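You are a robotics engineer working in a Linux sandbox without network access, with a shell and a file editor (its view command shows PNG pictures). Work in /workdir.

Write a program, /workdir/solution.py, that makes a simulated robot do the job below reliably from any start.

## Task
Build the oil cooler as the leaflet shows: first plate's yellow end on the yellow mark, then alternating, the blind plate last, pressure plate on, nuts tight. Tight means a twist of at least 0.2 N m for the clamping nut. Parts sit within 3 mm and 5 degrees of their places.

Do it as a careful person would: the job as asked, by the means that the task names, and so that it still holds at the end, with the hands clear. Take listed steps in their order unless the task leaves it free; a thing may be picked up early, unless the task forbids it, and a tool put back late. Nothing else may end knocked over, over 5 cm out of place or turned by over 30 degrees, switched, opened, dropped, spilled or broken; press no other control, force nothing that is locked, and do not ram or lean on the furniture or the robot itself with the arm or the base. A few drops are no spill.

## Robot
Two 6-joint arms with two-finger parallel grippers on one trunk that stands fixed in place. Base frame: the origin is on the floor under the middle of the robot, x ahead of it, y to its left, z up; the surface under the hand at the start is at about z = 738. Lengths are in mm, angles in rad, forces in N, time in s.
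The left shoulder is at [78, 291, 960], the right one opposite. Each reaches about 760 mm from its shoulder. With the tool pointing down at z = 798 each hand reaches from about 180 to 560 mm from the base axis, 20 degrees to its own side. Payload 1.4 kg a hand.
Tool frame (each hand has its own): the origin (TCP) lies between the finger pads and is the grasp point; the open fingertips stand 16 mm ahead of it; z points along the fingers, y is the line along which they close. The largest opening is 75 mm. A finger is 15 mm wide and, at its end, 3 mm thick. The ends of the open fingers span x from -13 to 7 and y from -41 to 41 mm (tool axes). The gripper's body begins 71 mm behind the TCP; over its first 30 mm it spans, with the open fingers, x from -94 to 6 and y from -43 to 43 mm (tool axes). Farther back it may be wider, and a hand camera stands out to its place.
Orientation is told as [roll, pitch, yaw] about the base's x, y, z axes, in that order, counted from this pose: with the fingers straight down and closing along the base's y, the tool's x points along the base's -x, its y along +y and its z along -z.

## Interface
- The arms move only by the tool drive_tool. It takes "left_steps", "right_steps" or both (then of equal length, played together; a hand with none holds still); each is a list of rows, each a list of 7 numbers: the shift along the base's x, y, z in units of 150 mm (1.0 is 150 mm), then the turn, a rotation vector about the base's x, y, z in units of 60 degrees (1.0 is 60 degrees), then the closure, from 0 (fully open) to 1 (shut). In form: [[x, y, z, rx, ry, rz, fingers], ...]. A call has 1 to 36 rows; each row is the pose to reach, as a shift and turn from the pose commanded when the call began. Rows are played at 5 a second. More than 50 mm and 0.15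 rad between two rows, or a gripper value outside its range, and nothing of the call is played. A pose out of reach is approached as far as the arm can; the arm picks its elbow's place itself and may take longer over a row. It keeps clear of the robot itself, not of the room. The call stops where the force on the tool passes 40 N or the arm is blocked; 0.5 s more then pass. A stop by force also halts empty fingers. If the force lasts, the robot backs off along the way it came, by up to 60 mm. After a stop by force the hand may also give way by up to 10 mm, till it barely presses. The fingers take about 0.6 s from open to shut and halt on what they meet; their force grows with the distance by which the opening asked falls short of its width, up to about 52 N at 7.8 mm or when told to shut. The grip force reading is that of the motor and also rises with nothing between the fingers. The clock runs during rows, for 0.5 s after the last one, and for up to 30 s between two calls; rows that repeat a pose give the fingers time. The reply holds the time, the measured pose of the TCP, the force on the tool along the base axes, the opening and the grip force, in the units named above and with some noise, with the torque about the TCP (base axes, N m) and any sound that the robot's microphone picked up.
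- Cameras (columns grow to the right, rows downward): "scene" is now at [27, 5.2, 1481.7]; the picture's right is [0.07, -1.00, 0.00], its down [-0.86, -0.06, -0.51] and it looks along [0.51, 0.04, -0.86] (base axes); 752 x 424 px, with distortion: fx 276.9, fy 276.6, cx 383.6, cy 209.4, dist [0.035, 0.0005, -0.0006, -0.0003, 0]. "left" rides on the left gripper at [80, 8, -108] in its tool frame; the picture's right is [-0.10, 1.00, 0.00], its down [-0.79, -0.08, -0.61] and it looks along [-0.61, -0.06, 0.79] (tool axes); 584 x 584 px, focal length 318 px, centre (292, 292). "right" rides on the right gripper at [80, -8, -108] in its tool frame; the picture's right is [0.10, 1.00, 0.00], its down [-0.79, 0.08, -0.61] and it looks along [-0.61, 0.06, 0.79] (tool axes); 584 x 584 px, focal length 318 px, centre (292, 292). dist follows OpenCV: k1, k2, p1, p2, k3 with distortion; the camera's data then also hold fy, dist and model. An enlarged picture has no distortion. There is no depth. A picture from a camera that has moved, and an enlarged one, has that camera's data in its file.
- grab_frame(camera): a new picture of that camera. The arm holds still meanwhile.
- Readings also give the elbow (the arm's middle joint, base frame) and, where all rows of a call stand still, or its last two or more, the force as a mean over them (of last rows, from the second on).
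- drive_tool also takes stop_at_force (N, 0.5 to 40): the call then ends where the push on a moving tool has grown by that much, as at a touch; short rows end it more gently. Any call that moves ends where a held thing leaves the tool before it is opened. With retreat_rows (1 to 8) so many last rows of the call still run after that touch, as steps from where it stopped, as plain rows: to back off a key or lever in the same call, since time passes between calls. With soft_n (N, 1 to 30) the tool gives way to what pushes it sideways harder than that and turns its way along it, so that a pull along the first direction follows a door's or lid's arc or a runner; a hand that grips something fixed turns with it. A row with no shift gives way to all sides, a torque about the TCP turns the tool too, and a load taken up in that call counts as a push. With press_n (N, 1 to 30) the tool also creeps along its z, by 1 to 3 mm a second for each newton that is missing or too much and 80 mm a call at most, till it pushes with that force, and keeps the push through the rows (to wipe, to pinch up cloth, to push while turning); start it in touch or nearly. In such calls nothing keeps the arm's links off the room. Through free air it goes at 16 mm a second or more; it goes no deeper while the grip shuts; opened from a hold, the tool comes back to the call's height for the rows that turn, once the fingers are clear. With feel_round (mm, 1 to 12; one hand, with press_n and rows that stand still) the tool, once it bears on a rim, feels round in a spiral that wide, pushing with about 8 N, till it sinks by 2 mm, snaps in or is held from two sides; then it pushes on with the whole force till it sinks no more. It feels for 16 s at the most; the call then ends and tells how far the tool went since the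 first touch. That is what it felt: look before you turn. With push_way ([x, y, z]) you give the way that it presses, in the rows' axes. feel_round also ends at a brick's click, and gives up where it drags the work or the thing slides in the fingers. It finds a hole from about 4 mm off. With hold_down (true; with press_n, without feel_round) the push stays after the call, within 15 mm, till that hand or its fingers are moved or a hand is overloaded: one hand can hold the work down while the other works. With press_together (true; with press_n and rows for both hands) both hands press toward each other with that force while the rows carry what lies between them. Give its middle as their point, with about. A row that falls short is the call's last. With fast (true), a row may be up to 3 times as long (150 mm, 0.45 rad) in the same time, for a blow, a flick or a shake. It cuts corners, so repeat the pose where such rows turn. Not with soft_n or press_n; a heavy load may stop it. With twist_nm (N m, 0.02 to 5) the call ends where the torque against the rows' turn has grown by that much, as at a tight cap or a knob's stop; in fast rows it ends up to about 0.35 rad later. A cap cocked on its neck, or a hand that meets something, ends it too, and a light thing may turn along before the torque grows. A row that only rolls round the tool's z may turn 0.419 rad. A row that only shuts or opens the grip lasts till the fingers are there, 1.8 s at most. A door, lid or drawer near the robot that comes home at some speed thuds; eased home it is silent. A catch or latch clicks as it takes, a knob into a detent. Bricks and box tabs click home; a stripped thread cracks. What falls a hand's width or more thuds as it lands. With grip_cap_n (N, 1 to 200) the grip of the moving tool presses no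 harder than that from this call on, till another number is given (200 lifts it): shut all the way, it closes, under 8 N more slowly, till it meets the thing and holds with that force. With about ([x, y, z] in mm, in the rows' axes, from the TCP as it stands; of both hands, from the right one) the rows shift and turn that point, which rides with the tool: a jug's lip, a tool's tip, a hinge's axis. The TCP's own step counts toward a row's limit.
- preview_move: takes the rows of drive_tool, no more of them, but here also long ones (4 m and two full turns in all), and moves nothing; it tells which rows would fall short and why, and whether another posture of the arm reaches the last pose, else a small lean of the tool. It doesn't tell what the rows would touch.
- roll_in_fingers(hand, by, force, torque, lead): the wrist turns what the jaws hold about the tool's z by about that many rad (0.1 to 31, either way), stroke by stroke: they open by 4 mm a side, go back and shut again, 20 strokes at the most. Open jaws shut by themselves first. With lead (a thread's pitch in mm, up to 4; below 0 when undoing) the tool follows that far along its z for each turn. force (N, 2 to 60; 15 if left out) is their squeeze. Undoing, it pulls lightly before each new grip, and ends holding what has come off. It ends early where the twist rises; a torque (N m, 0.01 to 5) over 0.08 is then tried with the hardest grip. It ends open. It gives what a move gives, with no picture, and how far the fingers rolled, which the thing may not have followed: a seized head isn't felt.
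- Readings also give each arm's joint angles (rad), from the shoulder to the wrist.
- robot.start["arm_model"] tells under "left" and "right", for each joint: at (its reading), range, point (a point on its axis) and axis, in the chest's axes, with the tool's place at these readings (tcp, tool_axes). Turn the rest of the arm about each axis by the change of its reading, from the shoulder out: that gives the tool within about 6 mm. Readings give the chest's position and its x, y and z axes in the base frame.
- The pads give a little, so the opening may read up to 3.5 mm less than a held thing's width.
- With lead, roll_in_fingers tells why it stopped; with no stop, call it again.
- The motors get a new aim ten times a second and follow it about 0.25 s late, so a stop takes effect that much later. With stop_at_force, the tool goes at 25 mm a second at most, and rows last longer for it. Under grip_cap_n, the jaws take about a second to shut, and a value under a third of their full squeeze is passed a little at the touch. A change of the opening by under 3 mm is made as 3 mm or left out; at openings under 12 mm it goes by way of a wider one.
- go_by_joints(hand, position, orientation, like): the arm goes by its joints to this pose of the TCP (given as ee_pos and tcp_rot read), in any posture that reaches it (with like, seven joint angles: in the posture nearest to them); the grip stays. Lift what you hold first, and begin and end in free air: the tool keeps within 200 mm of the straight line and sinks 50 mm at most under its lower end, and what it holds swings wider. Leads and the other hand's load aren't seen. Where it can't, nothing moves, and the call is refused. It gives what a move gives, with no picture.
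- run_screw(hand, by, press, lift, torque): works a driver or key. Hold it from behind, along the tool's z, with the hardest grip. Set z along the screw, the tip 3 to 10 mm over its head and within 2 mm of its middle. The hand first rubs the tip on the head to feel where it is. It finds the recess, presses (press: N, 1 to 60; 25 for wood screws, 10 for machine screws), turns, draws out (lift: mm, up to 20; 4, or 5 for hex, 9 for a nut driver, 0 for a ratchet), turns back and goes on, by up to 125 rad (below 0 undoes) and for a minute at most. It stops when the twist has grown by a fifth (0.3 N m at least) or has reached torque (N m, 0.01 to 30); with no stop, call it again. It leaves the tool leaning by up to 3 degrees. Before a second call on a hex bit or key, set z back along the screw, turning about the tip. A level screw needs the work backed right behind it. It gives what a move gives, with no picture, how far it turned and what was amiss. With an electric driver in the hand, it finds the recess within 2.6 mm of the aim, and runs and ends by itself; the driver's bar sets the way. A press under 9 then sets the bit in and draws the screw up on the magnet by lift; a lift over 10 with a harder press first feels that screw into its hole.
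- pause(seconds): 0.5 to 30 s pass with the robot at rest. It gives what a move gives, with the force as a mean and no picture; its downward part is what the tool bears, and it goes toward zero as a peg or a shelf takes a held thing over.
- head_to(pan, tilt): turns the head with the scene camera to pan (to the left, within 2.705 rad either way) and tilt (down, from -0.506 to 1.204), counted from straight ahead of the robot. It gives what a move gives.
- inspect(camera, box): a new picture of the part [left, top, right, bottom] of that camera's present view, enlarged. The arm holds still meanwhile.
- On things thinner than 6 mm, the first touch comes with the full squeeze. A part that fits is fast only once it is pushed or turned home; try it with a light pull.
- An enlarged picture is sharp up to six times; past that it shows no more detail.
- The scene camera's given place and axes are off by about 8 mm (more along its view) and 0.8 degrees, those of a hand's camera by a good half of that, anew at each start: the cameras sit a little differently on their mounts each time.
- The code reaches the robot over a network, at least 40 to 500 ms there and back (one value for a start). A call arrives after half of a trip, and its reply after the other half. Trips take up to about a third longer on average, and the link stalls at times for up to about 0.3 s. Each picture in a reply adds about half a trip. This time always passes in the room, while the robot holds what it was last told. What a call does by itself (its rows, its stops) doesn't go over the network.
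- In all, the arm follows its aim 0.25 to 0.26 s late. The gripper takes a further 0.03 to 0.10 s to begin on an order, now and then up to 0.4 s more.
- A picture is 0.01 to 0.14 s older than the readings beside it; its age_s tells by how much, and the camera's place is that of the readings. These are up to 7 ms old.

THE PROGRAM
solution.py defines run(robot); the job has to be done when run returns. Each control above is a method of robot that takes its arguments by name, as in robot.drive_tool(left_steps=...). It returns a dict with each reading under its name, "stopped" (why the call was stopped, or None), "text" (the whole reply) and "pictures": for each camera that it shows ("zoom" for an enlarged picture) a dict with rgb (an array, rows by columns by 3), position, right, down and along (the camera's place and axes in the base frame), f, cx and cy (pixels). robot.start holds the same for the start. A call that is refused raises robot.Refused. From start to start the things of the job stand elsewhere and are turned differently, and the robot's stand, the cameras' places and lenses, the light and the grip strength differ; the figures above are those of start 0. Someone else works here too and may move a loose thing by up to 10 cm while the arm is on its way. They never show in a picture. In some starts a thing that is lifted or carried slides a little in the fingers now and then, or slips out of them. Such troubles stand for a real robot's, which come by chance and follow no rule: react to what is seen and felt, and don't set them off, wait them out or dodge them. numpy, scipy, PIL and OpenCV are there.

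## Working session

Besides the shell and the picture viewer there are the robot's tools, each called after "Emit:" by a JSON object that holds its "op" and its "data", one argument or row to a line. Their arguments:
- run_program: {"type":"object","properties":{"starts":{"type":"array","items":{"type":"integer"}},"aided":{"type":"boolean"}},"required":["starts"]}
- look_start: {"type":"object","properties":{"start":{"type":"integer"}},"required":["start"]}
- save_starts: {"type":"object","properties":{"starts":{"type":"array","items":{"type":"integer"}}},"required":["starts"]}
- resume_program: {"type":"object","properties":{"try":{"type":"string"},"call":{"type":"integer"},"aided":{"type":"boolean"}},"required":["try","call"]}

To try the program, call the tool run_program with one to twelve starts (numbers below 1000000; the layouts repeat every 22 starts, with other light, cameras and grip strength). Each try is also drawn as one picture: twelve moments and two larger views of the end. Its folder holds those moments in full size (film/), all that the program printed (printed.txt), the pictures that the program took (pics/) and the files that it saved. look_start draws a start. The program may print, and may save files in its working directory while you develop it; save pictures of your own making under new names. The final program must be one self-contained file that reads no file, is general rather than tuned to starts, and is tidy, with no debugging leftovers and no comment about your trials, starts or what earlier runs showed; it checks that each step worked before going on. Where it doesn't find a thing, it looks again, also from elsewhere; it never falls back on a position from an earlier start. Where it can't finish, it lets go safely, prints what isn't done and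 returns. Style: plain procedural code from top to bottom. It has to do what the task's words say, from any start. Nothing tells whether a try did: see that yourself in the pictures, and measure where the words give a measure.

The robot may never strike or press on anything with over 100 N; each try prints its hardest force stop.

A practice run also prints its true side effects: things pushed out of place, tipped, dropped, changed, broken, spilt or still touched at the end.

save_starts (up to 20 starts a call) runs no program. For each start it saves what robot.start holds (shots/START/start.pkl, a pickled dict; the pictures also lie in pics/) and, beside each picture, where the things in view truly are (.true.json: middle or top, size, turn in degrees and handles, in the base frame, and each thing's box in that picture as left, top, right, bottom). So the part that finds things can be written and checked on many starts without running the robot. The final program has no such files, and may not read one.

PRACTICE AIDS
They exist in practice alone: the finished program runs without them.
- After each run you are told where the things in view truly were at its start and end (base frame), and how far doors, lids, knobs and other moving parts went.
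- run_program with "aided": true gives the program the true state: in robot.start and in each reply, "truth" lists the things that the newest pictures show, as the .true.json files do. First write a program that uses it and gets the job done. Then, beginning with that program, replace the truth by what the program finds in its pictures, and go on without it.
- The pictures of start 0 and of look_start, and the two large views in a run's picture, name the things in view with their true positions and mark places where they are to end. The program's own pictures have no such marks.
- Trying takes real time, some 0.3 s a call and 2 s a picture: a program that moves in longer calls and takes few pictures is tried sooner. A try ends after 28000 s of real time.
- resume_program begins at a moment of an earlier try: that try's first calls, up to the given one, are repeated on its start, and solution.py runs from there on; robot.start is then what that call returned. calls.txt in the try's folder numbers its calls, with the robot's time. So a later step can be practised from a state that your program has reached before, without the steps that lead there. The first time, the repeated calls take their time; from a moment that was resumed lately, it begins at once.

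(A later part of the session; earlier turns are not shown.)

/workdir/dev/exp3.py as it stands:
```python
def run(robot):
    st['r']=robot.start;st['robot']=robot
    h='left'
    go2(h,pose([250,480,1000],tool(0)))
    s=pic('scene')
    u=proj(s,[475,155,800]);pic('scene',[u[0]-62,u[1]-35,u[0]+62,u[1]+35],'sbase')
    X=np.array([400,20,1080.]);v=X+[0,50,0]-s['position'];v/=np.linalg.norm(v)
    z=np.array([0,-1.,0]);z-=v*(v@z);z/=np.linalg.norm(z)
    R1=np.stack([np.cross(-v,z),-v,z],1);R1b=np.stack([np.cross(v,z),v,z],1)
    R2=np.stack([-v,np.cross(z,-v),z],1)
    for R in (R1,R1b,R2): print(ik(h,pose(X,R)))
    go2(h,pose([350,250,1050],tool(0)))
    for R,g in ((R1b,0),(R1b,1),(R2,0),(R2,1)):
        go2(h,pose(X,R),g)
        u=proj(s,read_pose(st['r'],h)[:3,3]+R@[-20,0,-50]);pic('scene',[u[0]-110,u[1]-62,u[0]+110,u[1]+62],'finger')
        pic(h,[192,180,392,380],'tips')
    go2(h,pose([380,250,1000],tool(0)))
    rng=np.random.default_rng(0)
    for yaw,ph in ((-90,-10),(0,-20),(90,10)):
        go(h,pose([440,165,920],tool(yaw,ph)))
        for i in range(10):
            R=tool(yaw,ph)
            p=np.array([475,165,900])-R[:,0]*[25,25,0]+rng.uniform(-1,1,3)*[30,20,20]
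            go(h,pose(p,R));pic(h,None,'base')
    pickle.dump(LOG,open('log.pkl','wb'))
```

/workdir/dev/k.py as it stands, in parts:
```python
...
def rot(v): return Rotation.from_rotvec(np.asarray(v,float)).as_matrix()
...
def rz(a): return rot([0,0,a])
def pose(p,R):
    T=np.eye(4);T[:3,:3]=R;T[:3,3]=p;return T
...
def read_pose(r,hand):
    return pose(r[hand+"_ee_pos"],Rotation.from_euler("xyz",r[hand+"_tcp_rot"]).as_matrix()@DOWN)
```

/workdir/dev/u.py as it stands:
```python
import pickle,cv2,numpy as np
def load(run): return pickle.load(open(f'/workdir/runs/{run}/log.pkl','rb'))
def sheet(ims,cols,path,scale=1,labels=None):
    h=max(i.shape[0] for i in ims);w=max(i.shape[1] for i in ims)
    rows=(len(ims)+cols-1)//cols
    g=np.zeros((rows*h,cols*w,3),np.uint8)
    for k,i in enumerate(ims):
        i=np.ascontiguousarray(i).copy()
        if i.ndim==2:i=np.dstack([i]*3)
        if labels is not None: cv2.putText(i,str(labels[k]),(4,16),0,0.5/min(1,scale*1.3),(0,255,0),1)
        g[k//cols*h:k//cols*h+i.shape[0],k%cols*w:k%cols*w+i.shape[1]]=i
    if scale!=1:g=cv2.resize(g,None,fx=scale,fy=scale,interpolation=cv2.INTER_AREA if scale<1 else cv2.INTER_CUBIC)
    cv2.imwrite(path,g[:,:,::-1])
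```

Emit:
{"op": "run_program", "data": {
  "starts": [3,25,47]
}}

```text
start 3: the program ran to its end; ended at 62 s after 87 calls; force stops 0; side effects: none; picture: runs/006_start3/film.png
truly, at the start (base frame, mm): channel plate middle [303.0, 372.0, 755.0], turned -85.0 degrees; channel plate middle [391.0, 380.0, 755.0], turned -85.0 degrees; channel plate middle [479.0, 387.0, 755.0], turned -85.0 degrees; channel plate middle [567.0, 394.0, 755.0], turned -85.0 degrees; channel plate middle [354.0, -138.0, 755.0], turned -85.0 degrees; channel plate middle [442.0, -130.0, 755.0], turned -85.0 degrees; channel plate middle [529.0, -122.0, 755.0], turned -85.0 degrees; channel plate middle [617.0, -114.0, 755.0], turned -85.0 degrees; blind plate middle [592.0, 168.0, 755.0], turned -84.0 degrees; pressure plate middle [340.0, 140.0, 756.0], turned -86.0 degrees; clamping nut middle [390.0, 506.0, 747.0], turned -86.0 degrees; clamping nut middle [531.0, 533.0, 747.0], turned -83.0 degrees; clamping nut middle [551.0, -292.0, 747.0], turned -116.0 degrees; clamping nut middle [648.0, -261.0, 747.0], turned -104.0 degrees; distance tube middle [487.0, -349.0, 821.0], turned -84.0 degrees; drive shaft middle [494.0, -407.0, 825.0], turned -84.0 degrees
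truly, at the end (base frame, mm): channel plate middle [303.0, 372.0, 755.0], turned -85.0 degrees; channel plate middle [391.0, 380.0, 755.0], turned -85.0 degrees; channel plate middle [479.0, 387.0, 755.0], turned -85.0 degrees; channel plate middle [567.0, 394.0, 755.0], turned -85.0 degrees; channel plate middle [354.0, -138.0, 755.0], turned -85.0 degrees; channel plate middle [442.0, -130.0, 755.0], turned -85.0 degrees; channel plate middle [529.0, -122.0, 755.0], turned -85.0 degrees; channel plate middle [617.0, -114.0, 755.0], turned -85.0 degrees; blind plate middle [592.0, 168.0, 755.0], turned -84.0 degrees; pressure plate middle [340.0, 140.0, 756.0], turned -86.0 degrees; clamping nut middle [551.0, -292.0, 747.0], turned -116.0 degrees; clamping nut middle [648.0, -261.0, 747.0], turned -104.0 degrees; plate rest middle [592.0, 168.0, 746.0], turned -84.0 degrees; plate rest middle [435.0, 383.0, 746.0], turned -85.0 degrees; distance tube middle [487.0, -349.0, 821.0], turned -84.0 degrees; drive shaft middle [494.0, -407.0, 825.0], turned -84.0 degrees
 0.    -0.006 -0.002  0.003  0.004] 75
 left 1 t 42.3 err [-0.8  3.6 -0.1] [0.11 0.52 0.15] F [4.0, -1.1, 0.7] None dq [-0.009  0.001  0.    -0.005  0.011 -0.003 -0.005] 88
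 left 1 t 43.1 err [-1.1 -1.   8.9] [-0.54 -1.2  -0.49] F [-4.7, 1.6, 0.0] None dq [ 0.    -0.032  0.     0.019 -0.011 -0.006 -0.008] 72
 left 1 t 44.0 err [-1.7 -1.2 -1.8] [-0.22  0.23 -0.08] F [-3.6, 1.3, -1.4] None dq [ 0.002 -0.003  0.     0.015 -0.008 -0.005 -0.   ] 52
 left 2 t 45.1 err [ 5.8 -3.  -7.5] [0.38 0.69 0.31] F [4.1, -1.1, -0.1] None dq [ 0.003  0.042  0.    -0.037  0.008  0.006  0.008] 97
 left 1 t 46.0 err [-1.6 -1.1  5.6] [ 0.16 -0.34 -0.17] F [1.5, -1.4, 0.7] None dq [ 0.005 -0.014  0.     0.     0.009  0.006  0.001] 102
 left 2 t 47.0 err [0.1 3.  1. ] [-0.27 -0.4   0.13] F [-3.3, 0.6, -0.8] None dq [-0.007 -0.013  0.     0.018 -0.016 -0.005 -0.004] 82
 left 2 t 48.1 err [-1.5 -2.1  0.4] [0.11 0.   0.15] F [-5.4, 1.5, -1.0] None dq [ 0.006 -0.003  0.     0.005 -0.001  0.004  0.008] 66
 left 14 t 51.6 err [ 2.4  2.1 -7.1] [ 0.2   0.28 -0.67] F [1.2, -0.8, 0.1] None dq [-0.007  0.021  0.    -0.003 -0.01   0.002 -0.018] 106
 left 2 t 52.5 err [-7.   0.5  4.4] [0.2  0.11 0.68] F [-4.1, -0.3, 0.1] None dq [ 0.002 -0.032  0.     0.033  0.     0.003  0.012] 96
 left 1 t 53.4 err [ 3.6 -2.4  3.3] [-0.37 -0.51  0.16] F [-5.6, 0.0, -0.2] None dq [ 0.002  0.004  0.    -0.019  0.005 -0.004  0.006] 78
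 left 2 t 54.5 err [ 3.5 -1.  -5.9] [-0.2   0.4  -0.29] F [5.8, -0.2, -0.1] None dq [ 0.     0.028  0.    -0.019 -0.001 -0.003 -0.005] 105
 left 2 t 55.8 err [-2.8  4.7 -3.2] [-0.08  0.56  0.03] F [3.6, 0.2, 0.2] None dq [-0.012 -0.     0.     0.015 -0.001 -0.002 -0.012] 100
 left 1 t 56.6 err [-1.6 -2.9  8.7] [-0.09 -0.68 -0.1 ] F [-1.7, -0.1, -0.2] None dq [ 0.005 -0.023  0.     0.002  0.008 -0.     0.005] 90
 left 1 t 57.5 err [ 1.9  5.9 -1.5] [-0.09 -0.56 -0.12] F [-2.9, 0.1, -0.9] None dq [-0.015 -0.003  0.     0.01  -0.016 -0.002 -0.016] 82
 left 2 t 58.8 err [ 0.8 -1.8  1.2] [0.03 0.11 0.39] F [-7.0, 0.4, -1.7] None dq [ 0.004  0.003  0.    -0.009  0.006 -0.001  0.01 ] 57
 left 1 t 59.7 err [ 0.9 -1.2 -7.2] [0.09 0.79 0.04] F [4.6, -0.2, 0.1] None dq [ 0.004  0.021  0.    -0.005 -0.003  0.001  0.004] 81
 left 1 t 60.5 err [-0.9 -0.5  0.4] [ 0.03 -0.06 -0.21] F [5.1, -1.2, 0.4] None dq [ 0.002 -0.002  0.     0.003 -0.002  0.001 -0.001] 87
 left 2 t 61.6 err [-2.1  2.7  5.8] [-0.09 -0.68 -0.1 ] F [-7.1, 0.4, -1.5] None dq [-0.006 -0.027  0.     0.022 -0.008 -0.002 -0.006] 57

start 25: the program ran to its end; ended at 107 s after 87 calls; force stops 0; side effects: none; picture: runs/006_start25/film.png
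truly, at the start (base frame, mm): channel plate middle [303.0, 372.0, 755.0], turned -85.0 degrees; channel plate middle [391.0, 380.0, 755.0], turned -85.0 degrees; channel plate middle [479.0, 387.0, 755.0], turned -85.0 degrees; channel plate middle [567.0, 394.0, 755.0], turned -85.0 degrees; channel plate middle [354.0, -138.0, 755.0], turned -85.0 degrees; channel plate middle [442.0, -130.0, 755.0], turned -85.0 degrees; channel plate middle [529.0, -122.0, 755.0], turned -85.0 degrees; channel plate middle [617.0, -114.0, 755.0], turned -85.0 degrees; blind plate middle [592.0, 168.0, 755.0], turned -84.0 degrees; pressure plate middle [340.0, 140.0, 756.0], turned -86.0 degrees; clamping nut middle [390.0, 506.0, 747.0], turned -86.0 degrees; clamping nut middle [531.0, 533.0, 747.0], turned -83.0 degrees; clamping nut middle [551.0, -292.0, 747.0], turned -116.0 degrees; clamping nut middle [648.0, -261.0, 747.0], turned -104.0 degrees; distance tube middle [487.0, -349.0, 821.0], turned -84.0 degrees; drive shaft middle [494.0, -407.0, 825.0], turned -84.0 degrees
truly, at the end (base frame, mm): channel plate middle [303.0, 372.0, 755.0], turned -85.0 degrees; channel plate middle [391.0, 380.0, 755.0], turned -85.0 degrees; channel plate middle [479.0, 387.0, 755.0], turned -85.0 degrees; channel plate middle [567.0, 394.0, 755.0], turned -85.0 degrees; channel plate middle [354.0, -138.0, 755.0], turned -85.0 degrees; channel plate middle [442.0, -130.0, 755.0], turned -85.0 degrees; channel plate middle [529.0, -122.0, 755.0], turned -85.0 degrees; channel plate middle [617.0, -114.0, 755.0], turned -85.0 degrees; blind plate middle [592.0, 168.0, 755.0], turned -84.0 degrees; pressure plate middle [340.0, 140.0, 756.0], turned -86.0 degrees; clamping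 nut middle [551.0, -292.0, 747.0], turned -116.0 degrees; clamping nut middle [648.0, -261.0, 747.0], turned -104.0 degrees; plate rest middle [592.0, 168.0, 746.0], turned -84.0 degrees; plate rest middle [435.0, 383.0, 746.0], turned -85.0 degrees; distance tube middle [487.0, -349.0, 821.0], turned -84.0 degrees; drive shaft middle [494.0, -407.0, 825.0], turned -84.0 degrees
.017 -0.004 -0.002 -0.002] 75
 left 1 t 69.9 err [-3.8  3.2 -1.6] [-0.11  0.92 -0.15] F [1.8, 0.2, 1.6] None dq [-0.007 -0.002  0.     0.009  0.009 -0.01  -0.007] 88
 left 1 t 71.8 err [ 2.5 -0.5 10.4] [-0.37 -1.49  0.03] F [2.9, 0.1, 0.9] None dq [ 0.    -0.023  0.    -0.    -0.006  0.003  0.001] 72
 left 1 t 73.6 err [-3.7  0.4 -3.5] [0.38 0.4  0.14] F [-3.2, 1.2, -0.6] None dq [ 0.003 -0.007  0.     0.024 -0.008  0.005  0.004] 52
 left 2 t 75.7 err [ 5.3 -2.7 -4.6] [0.16 0.29 0.17] F [5.3, -2.1, 1.4] None dq [ 0.003  0.03   0.    -0.03   0.005  0.005  0.004] 97
 left 1 t 77.9 err [-1.3  1.7  7.2] [-0.11 -0.68 -0.1 ] F [2.9, -2.5, -0.4] None dq [-0.002 -0.024  0.     0.01   0.002 -0.001 -0.005] 102
 left 2 t 80.0 err [-2.5  1.4 -1.7] [-0.16  0.41 -0.34] F [-4.1, 1.8, -0.8] None dq [-0.004 -0.006  0.     0.015 -0.006 -0.008 -0.008] 82
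 left 2 t 82.1 err [ 0.3 -2.4  0.7] [-0.11  0.23  0.25] F [-6.2, 1.3, -0.6] None dq [ 0.004  0.007  0.    -0.013  0.01   0.001  0.01 ] 66
 left 14 t 86.8 err [ 0.8  1.8 -6.5] [ 0.26  0.56 -0.43] F [4.9, -1.5, 0.4] None dq [-0.003  0.019  0.    -0.003 -0.001  0.002 -0.013] 106
 left 2 t 88.2 err [-3.7  0.3  5.5] [0.32 0.17 0.15] F [-4.6, 0.1, -1.4] None dq [ 0.002 -0.019  0.     0.005  0.016  0.005  0.005] 96
 left 1 t 90.3 err [2.4 0.4 0. ] [-0.2  -0.9   0.29] F [-6.2, 0.8, -0.3] None dq [-0.002 -0.006  0.     0.013 -0.023 -0.001  0.002] 78
 left 2 t 92.4 err [ 0.8 -1.1 -6. ] [ 0.09  0.79 -0.13] F [4.4, -1.3, 0.3] None dq [ 0.002  0.023  0.    -0.01   0.003  0.002 -0.   ] 105
 left 2 t 94.5 err [-1.8  2.6 -3.4] [-0.03  0.45  0.1 ] F [2.2, -0.5, -0.8] None dq [-0.005  0.002  0.     0.011 -0.003 -0.001 -0.003] 100
 left 1 t 96.5 err [-1.4 -4.2  9.5] [-0.32 -0.79 -0.36] F [-3.4, -0.5, -0.9] None dq [ 0.009 -0.023  0.    -0.     0.008 -0.005  0.003] 90
 left 1 t 98.4 err [2.3 4.2 0.2] [-0.2  -0.62  0.35] F [-0.2, 0.5, -0.2] None dq [-0.011 -0.004  0.     0.005 -0.011 -0.002 -0.007] 82
 left 2 t 100.5 err [-0.5 -1.   1.1] [-0.08  0.28 -0.15] F [-5.7, 0.5, -2.0] None dq [ 0.003  0.004  0.    -0.012  0.013 -0.002  0.   ] 57
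 left 1 t 102.4 err [ 1.6 -1.3 -7.7] [ 0.03  0.9  -0.15] F [5.0, -0.9, 0.4] None dq [ 0.002  0.027  0.    -0.01  -0.001 -0.001  0.001] 81
 left 1 t 104.2 err [-1.  -3.8  2.1] [ 0.09 -0.11  0.32] F [3.4, -0.9, 0.0] None dq [ 0.01  -0.006  0.     0.     0.003  0.003  0.016] 87
 left 2 t 106.5 err [-0.7  4.6  4.2] [-0.09 -0.68 -0.1 ] F [-7.0, 1.2, -1.1] None dq [-0.009 -0.02   0.     0.017 -0.009  0.    -0.012] 57

start 47: the program ran to its end; ended at 73 s after 87 calls; force stops 0; side effects: none; picture: runs/006_start47/film.png
truly, at the start (base frame, mm): channel plate middle [303.0, 372.0, 755.0], turned -85.0 degrees; channel plate middle [391.0, 380.0, 755.0], turned -85.0 degrees; channel plate middle [479.0, 387.0, 755.0], turned -85.0 degrees; channel plate middle [567.0, 394.0, 755.0], turned -85.0 degrees; channel plate middle [354.0, -138.0, 755.0], turned -85.0 degrees; channel plate middle [442.0, -130.0, 755.0], turned -85.0 degrees; channel plate middle [529.0, -122.0, 755.0], turned -85.0 degrees; channel plate middle [617.0, -114.0, 755.0], turned -85.0 degrees; blind plate middle [592.0, 168.0, 755.0], turned -84.0 degrees; pressure plate middle [340.0, 140.0, 756.0], turned -86.0 degrees; clamping nut middle [390.0, 506.0, 747.0], turned -86.0 degrees; clamping nut middle [531.0, 533.0, 747.0], turned -83.0 degrees; clamping nut middle [551.0, -292.0, 747.0], turned -116.0 degrees; clamping nut middle [648.0, -261.0, 747.0], turned -104.0 degrees; drive shaft middle [494.0, -407.0, 825.0], turned -84.0 degrees; distance tube middle [487.0, -349.0, 821.0], turned -84.0 degrees
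truly, at the end (base frame, mm): channel plate middle [303.0, 372.0, 755.0], turned -85.0 degrees; channel plate middle [391.0, 380.0, 755.0], turned -85.0 degrees; channel plate middle [479.0, 387.0, 755.0], turned -85.0 degrees; channel plate middle [567.0, 394.0, 755.0], turned -85.0 degrees; channel plate middle [354.0, -138.0, 755.0], turned -85.0 degrees; channel plate middle [442.0, -130.0, 755.0], turned -85.0 degrees; channel plate middle [529.0, -122.0, 755.0], turned -85.0 degrees; channel plate middle [617.0, -114.0, 755.0], turned -85.0 degrees; blind plate middle [592.0, 168.0, 755.0], turned -84.0 degrees; pressure plate middle [340.0, 140.0, 756.0], turned -86.0 degrees; clamping nut middle [551.0, -292.0, 747.0], turned -116.0 degrees; clamping nut middle [648.0, -261.0, 747.0], turned -104.0 degrees; plate rest middle [592.0, 168.0, 746.0], turned -84.0 degrees; plate rest middle [435.0, 383.0, 746.0], turned -85.0 degrees; drive shaft middle [494.0, -407.0, 825.0], turned -84.0 degrees; distance tube middle [487.0, -349.0, 821.0], turned -84.0 degrees
6 -0.009 -0.002  0.   ] 75
 left 1 t 49.6 err [-2.9  3.7 -1.2] [ 0.    1.21 -0.23] F [5.7, -0.9, 1.3] None dq [-0.009  0.003  0.    -0.005  0.02  -0.01  -0.008] 88
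 left 1 t 50.8 err [ 0.2 -0.7  8.6] [-0.37 -1.49 -0.03] F [-3.8, 2.5, -0.3] None dq [ 0.002 -0.03   0.     0.017 -0.014  0.001 -0.001] 72
 left 1 t 51.9 err [-1.  -0.8 -1.8] [0.11 0.29 0.04] F [-4.4, 1.5, -0.5] None dq [ 0.002  0.006  0.    -0.001  0.002  0.002  0.004] 52
 left 2 t 53.2 err [ 2.1 -2.1 -4.3] [0.27 0.41 0.33] F [5.4, -2.2, 1.0] None dq [ 0.005  0.019  0.    -0.014  0.003  0.006  0.008] 97
 left 1 t 54.4 err [ 0.  -0.2  9.8] [ 0.11 -1.14 -0.07] F [-0.4, -0.6, 1.0] None dq [ 0.004 -0.024  0.     0.     0.006  0.006 -0.001] 102
 left 2 t 55.7 err [-1.6  3.  -4.6] [-0.27  0.63 -0.1 ] F [-4.5, 2.6, -0.1] None dq [-0.009  0.001  0.     0.016 -0.009 -0.011 -0.006] 82
 left 2 t 57.0 err [-2.6 -2.1 -1.5] [-0.22  0.18 -0.19] F [-5.7, 2.0, -1.2] None dq [ 0.006 -0.005  0.     0.013 -0.007 -0.002  0.003] 66
 left 14 t 60.7 err [ 3.5 -0.6 -5. ] [ 0.32  0.28 -0.32] F [5.0, -0.6, 0.5] None dq [ 0.002  0.024  0.    -0.017  0.001  0.002 -0.006] 106
 left 2 t 61.8 err [-1.8  0.9  4.4] [-0.2  -0.06  0.08] F [0.3, -0.3, -0.1] None dq [-0.003 -0.013  0.     0.005  0.007 -0.003  0.   ] 96
 left 1 t 63.0 err [ 1.2 -0.2  0.3] [-0.08 -0.4   0.2 ] F [-4.8, 0.2, -1.1] None dq [ 0.    -0.001  0.     0.002 -0.008 -0.001  0.002] 78
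 left 2 t 64.3 err [ 1.1  0.9 -5.5] [0.08 1.19 0.26] F [3.2, 0.0, -0.6] None dq [-0.001  0.026  0.    -0.019  0.013 -0.     0.004] 105
 left 2 t 65.7 err [-1.8  3.  -3.1] [ 0.03  0.11 -0.01] F [-1.9, 0.5, -1.9] None dq [-0.007 -0.004  0.     0.018 -0.011 -0.001 -0.008] 100
 left 1 t 66.8 err [-2.1 -4.   8.8] [-0.09 -0.68 -0.1 ] F [-3.4, -0.1, 0.0] None dq [ 0.009 -0.025  0.     0.006  0.007 -0.     0.008] 90
 left 1 t 68.0 err [ 2.1  3.7 -0.2] [-0.09 -0.68 -0.1 ] F [-5.4, 0.9, -2.5] None dq [-0.009 -0.003  0.     0.007 -0.015 -0.001 -0.011] 82
 left 2 t 69.3 err [-0.  -0.6  0.8] [ 0.03  0.23 -0.14] F [-5.1, 1.2, -1.2] None dq [ 0.001  0.003  0.    -0.009  0.008 -0.001 -0.002] 57
 left 1 t 70.4 err [ 1.8 -1.5 -7.7] [ 0.03  1.13 -0.13] F [4.7, 0.0, 0.9] None dq [ 0.004  0.032  0.    -0.019  0.007 -0.001  0.001] 81
 left 1 t 71.5 err [-0.5 -2.6  1.3] [-0.08 -0.45  0.09] F [4.2, 0.1, -0.8] None dq [ 0.007 -0.011  0.     0.014 -0.011 -0.001  0.009] 87
 left 2 t 72.9 err [-1.6  3.9  6.7] [-0.2  -0.73  0.14] F [-4.9, 0.3, -0.6] None dq [-0.009 -0.025  0.     0.015 -0.002 -0.002 -0.008] 57
```

```bash
cd /workdir/dev; cat >> u.py <<'E'
from k import *
def camT(p): return pose(p['position'],Rotation.from_matrix(np.stack([p['right'],p['down'],p['along']],1)).as_matrix())
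def px(p,P): return P[...,:2]/P[...,2:]*p['f']+[p['cx']-.5,p['cy']-.5]
def tf(T,X): return np.asarray(X,float)@T[:3,:3].T+T[:3,3]
def orthoview(p,Tco,xr,yr,s,z=0,grid=10,gamma=1):
    xs=np.arange(xr[0]*s,xr[1]*s+1)/s;ys=np.arange(yr[1]*s,yr[0]*s-1,-1)/s
    X,Y=np.meshgrid(xs,ys);U=px(p,tf(Tco,np.dstack([X,Y,X*0+z]))).astype(np.float32)
    im=cv2.remap(p['rgb'],U[...,0],U[...,1],cv2.INTER_CUBIC)
    im=(255*(im/255)**gamma).astype(np.uint8)
    if grid:
        for x in range(int(np.ceil(xr[0]/grid))*grid,xr[1]+1,grid):
            for y in range(int(np.ceil(yr[0]/grid))*grid,yr[1]+1,grid):
                cv2.drawMarker(im,(int((x-xr[0])*s),int((yr[1]-y)*s)),(255,0,0),cv2.MARKER_CROSS,4)
                if x==int(np.ceil(xr[0]/grid))*grid: cv2.putText(im,str(y),(2,int((yr[1]-y)*s)+4),0,.35,(0,255,0))
            cv2.putText(im,str(x),(int((x-xr[0])*s)-8,10),0,.35,(0,255,0))
    return im
E
python3 - <<'E'
from u import *
L=load('006_start3')
ims=[]
for k,l in enumerate([l for l in L if l['tag']=='finger']):
    T=np.linalg.inv(camT(l['p']))@read_pose(l['r'],'left')
    if k<2: P=pose([0,[-45,-5][k],0],np.array([[0,0,1],[1,0,0],[0,1,0]]).T)
    else: P=pose([0,0,0],np.array([[0,0,1],[0,1,0],[-1,0,0]]).T)
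    ims.append(orthoview(l['p'],T@P,(-150,40),(-100,100) if k<2 else (-90,90),4,gamma=.6))
sheet(ims,2,'a.png')
E
```

```text
(no output)
```

View /workdir/dev/a.png

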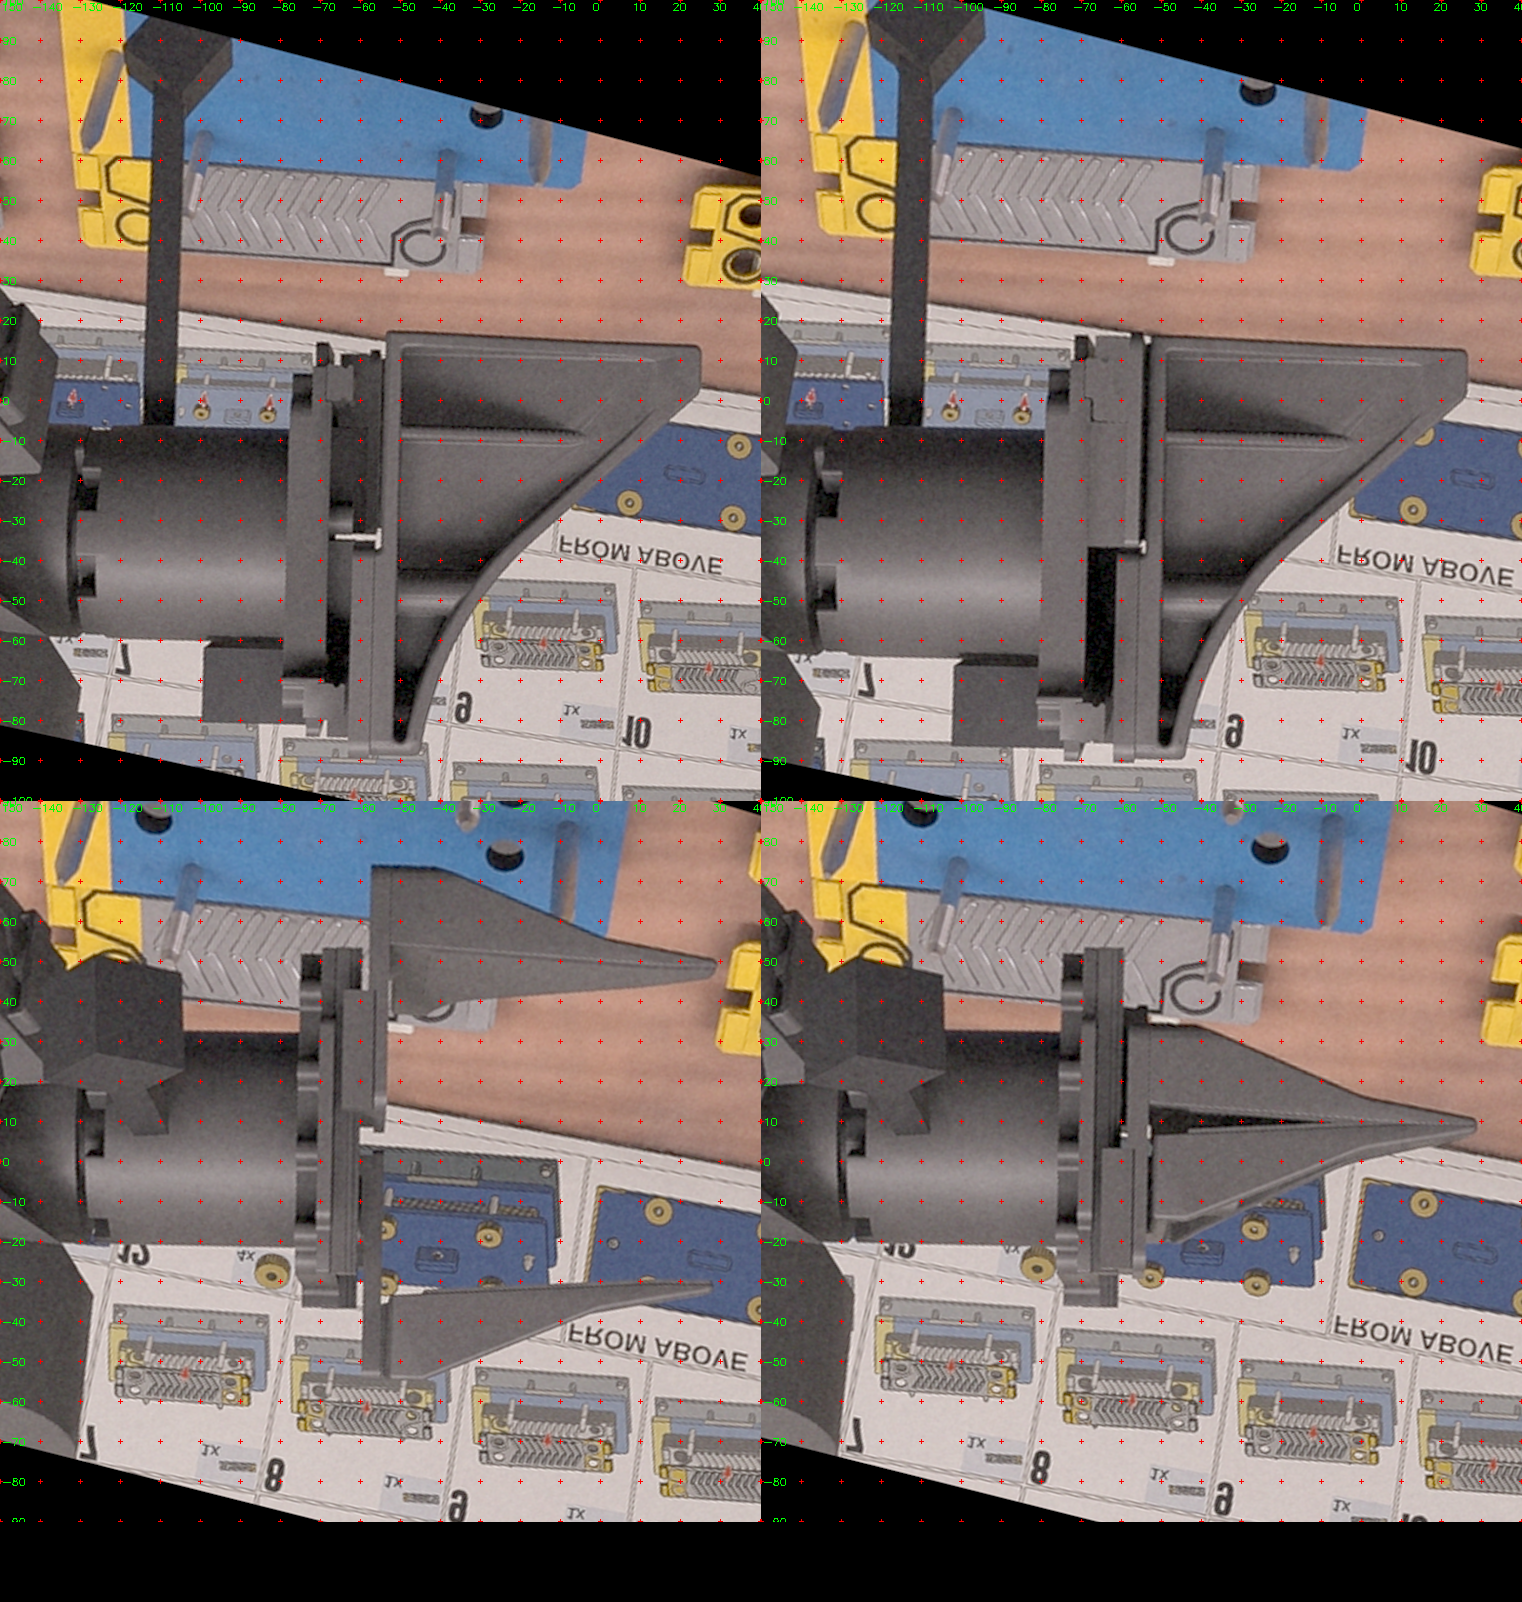

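```bash
cd /workdir/dev; cat > geo.py <<'E'
from u import *
from scipy.optimize import least_squares
L=load('005_start3')
names='Lh W Yb pu ph su sv sh hu hv'.split()
g0=np.array([107,48,80,88,66,52,38,60,65,13.])
def pts(g):
    Lh,W,Yb,pu,ph,su,sv,sh,hu,hv=g
    P={'c+':(Lh,W,0),'c-':(Lh,-W,0),'b+':(Yb,W,0),'b-':(Yb,-W,0),'p+':(pu,0,ph),'p-':(-pu,0,ph)}
    for a,i in(('+',1),('-',-1)):
        for b,j in(('+',1),('-',-1)):
            P['s'+a+b]=(i*su,j*sv,sh);P['h'+a+b]=(i*hu,j*hv,0)
    return P
obs={25:((0,584),{'c+':(130,693),'c-':(371,630),'b+':(153,764),'b-':(378,705),'p+':(262,745),'p-':(347,1117),'s++':(195,871),'s+-':(381,826),'s-+':(262,1072),'s--':(405,1041),'h++':(243,785),'h+-':(304,769),'h-+':(304,1024),'h--':(351,1013)}),
23:((1168,0),{'c+':(1299,128),'c-':(1542,64),'b+':(1324,195),'b-':(1548,139),'p+':(1436,213),'s++':(1370,320),'s+-':(1547,279),'s-+':(1433,486),'s--':(1566,460),'h++':(1413,215),'h+-':(1474,200),'h-+':(1470,430),'h--':(1515,421)}),
19:((0,0),{'c+':(480,177),'b+':(417,187),'b-':(412,283),'p+':(433,363),'p-':(111,396),'s++':(353,332),'s+-':(364,373),'s-+':(143,356),'s--':(196,389),'h++':(381,234),'h+-':(383,260)}),
21:((584,0),{'c+':(892,77),'b+':(860,134),'p+':(989,281),'s++':(853,301),'s+-':(989,358),'s-+':(756,432),'s--':(872,470),'p-':(790,494),'h++':(906,211),'h-+':(783,386),'h--':(825,401)}),
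29:((1168,584),{'p-':(1348,619),'s-+':(1489,724),'s--':(1295,772),'s++':(1532,982),'s+-':(1384,1003),'h++':(1495,960),'h+-':(1446,968),'h-+':(1436,677),'h--':(1372,693),'c+':(1566,1016),'c-':(1409,1037),'b+':(1562,974)}),
27:((584,584),{'c+':(1064,901),'s-+':(761,842),'s--':(701,950),'s+-':(885,1025),'p-':(631,875),'h-+':(727,775),'h--':(706,823),'h+-':(929,939)})}
B0=pose([475,155,785],rz(np.radians(92)))
def mv(T,d): return T@pose(d[:3],rot(d[3:]))
T0={i:np.linalg.inv(camT(L[i]['p']))@B0 for i in obs}
# pressure plate
pobs={13:((0,584),{'p+':(476,826),'p-':(111,893),'s++':(388,751),'s-+':(162,796),'s+-':(405,919),'s--':(203,954)})}
def res(x):
    P=pts(x[:10]);r=[(x[1]-48)*100]
    for k,(i,(o,d)) in enumerate(obs.items()):
        T=mv(T0[i],x[10+6*k:16+6*k])
        for n,u in d.items(): r+=list(px(L[i]['p'],tf(T,P[n]))-(np.array(u)-o))
    return np.array(r)
s=least_squares(res,np.r_[g0,np.zeros(6*len(obs))],loss='soft_l1')
print(dict(zip(names,s.x[:10].round(2))),np.abs(s.fun).mean(),np.abs(s.fun).max())
TB={i:mv(T0[i],s.x[10+6*k:16+6*k]) for k,i in enumerate(obs)}
for k,i in enumerate(obs): print(i,s.x[10+6*k:13+6*k].round(1),np.degrees(s.x[13+6*k:16+6*k]).round(1))
def pnp(i,W,X,U):
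    T=np.linalg.inv(camT(L[i]['p']))@W
    s=least_squares(lambda d:(px(L[i]['p'],tf(mv(T,d),X))-U).ravel(),np.zeros(6));print(i,np.abs(s.fun).max())
    return mv(T,s.x)
P=pts(s.x[:10])
o,d=pobs[13]
TP=pnp(13,pose([340,140,747],rz(np.radians(94))),np.array([P[n] for n in d])*[1,1,0],np.array(list(d.values()))-o)
TC=pnp(7,pose([303,372,757],rz(np.radians(95))),np.array([[95,29,0],[95,-29,0],[-95,29,0],[-95,-29,0.]]),np.array([[498,160],[502,317],[19,255],[71,397]]))
pickle.dump((TB,TP,TC),open('geo.pkl','wb'))
sheet([orthoview(L[7]['p'],TC,(-105,105),(-36,36),7),orthoview(L[13]['p'],TP,(-120,120),(-55,55),6)],1,'a.png')
E
python3 geo.py
```

```text
{'Lh': np.float64(105.41), 'W': np.float64(48.0), 'Yb': np.float64(80.57), 'pu': np.float64(85.41), 'ph': np.float64(61.51), 'su': np.float64(49.88), 'sv': np.float64(35.4), 'sh': np.float64(54.12), 'hu': np.float64(64.43), 'hv': np.float64(13.86)} 0.5869996547326889 5.186351437588655
25 [-17.7  -4.   13.6] [ 3.7 -0.5  3.8]
23 [-19.  -3.  14.] [3.9 0.2 3.7]
19 [-17.3  -3.3  -4.9] [ 3.5 -1.5  3.8]
21 [-21.2  -3.2   5.4] [3.6 1.1 3.6]
29 [-18.4  -6.   12. ] [4.  0.6 4.3]
27 [-16.7  -4.9   6.2] [ 4.3 -0.8  4. ]
13 0.5107284992329824
7 0.17397570198423296
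```

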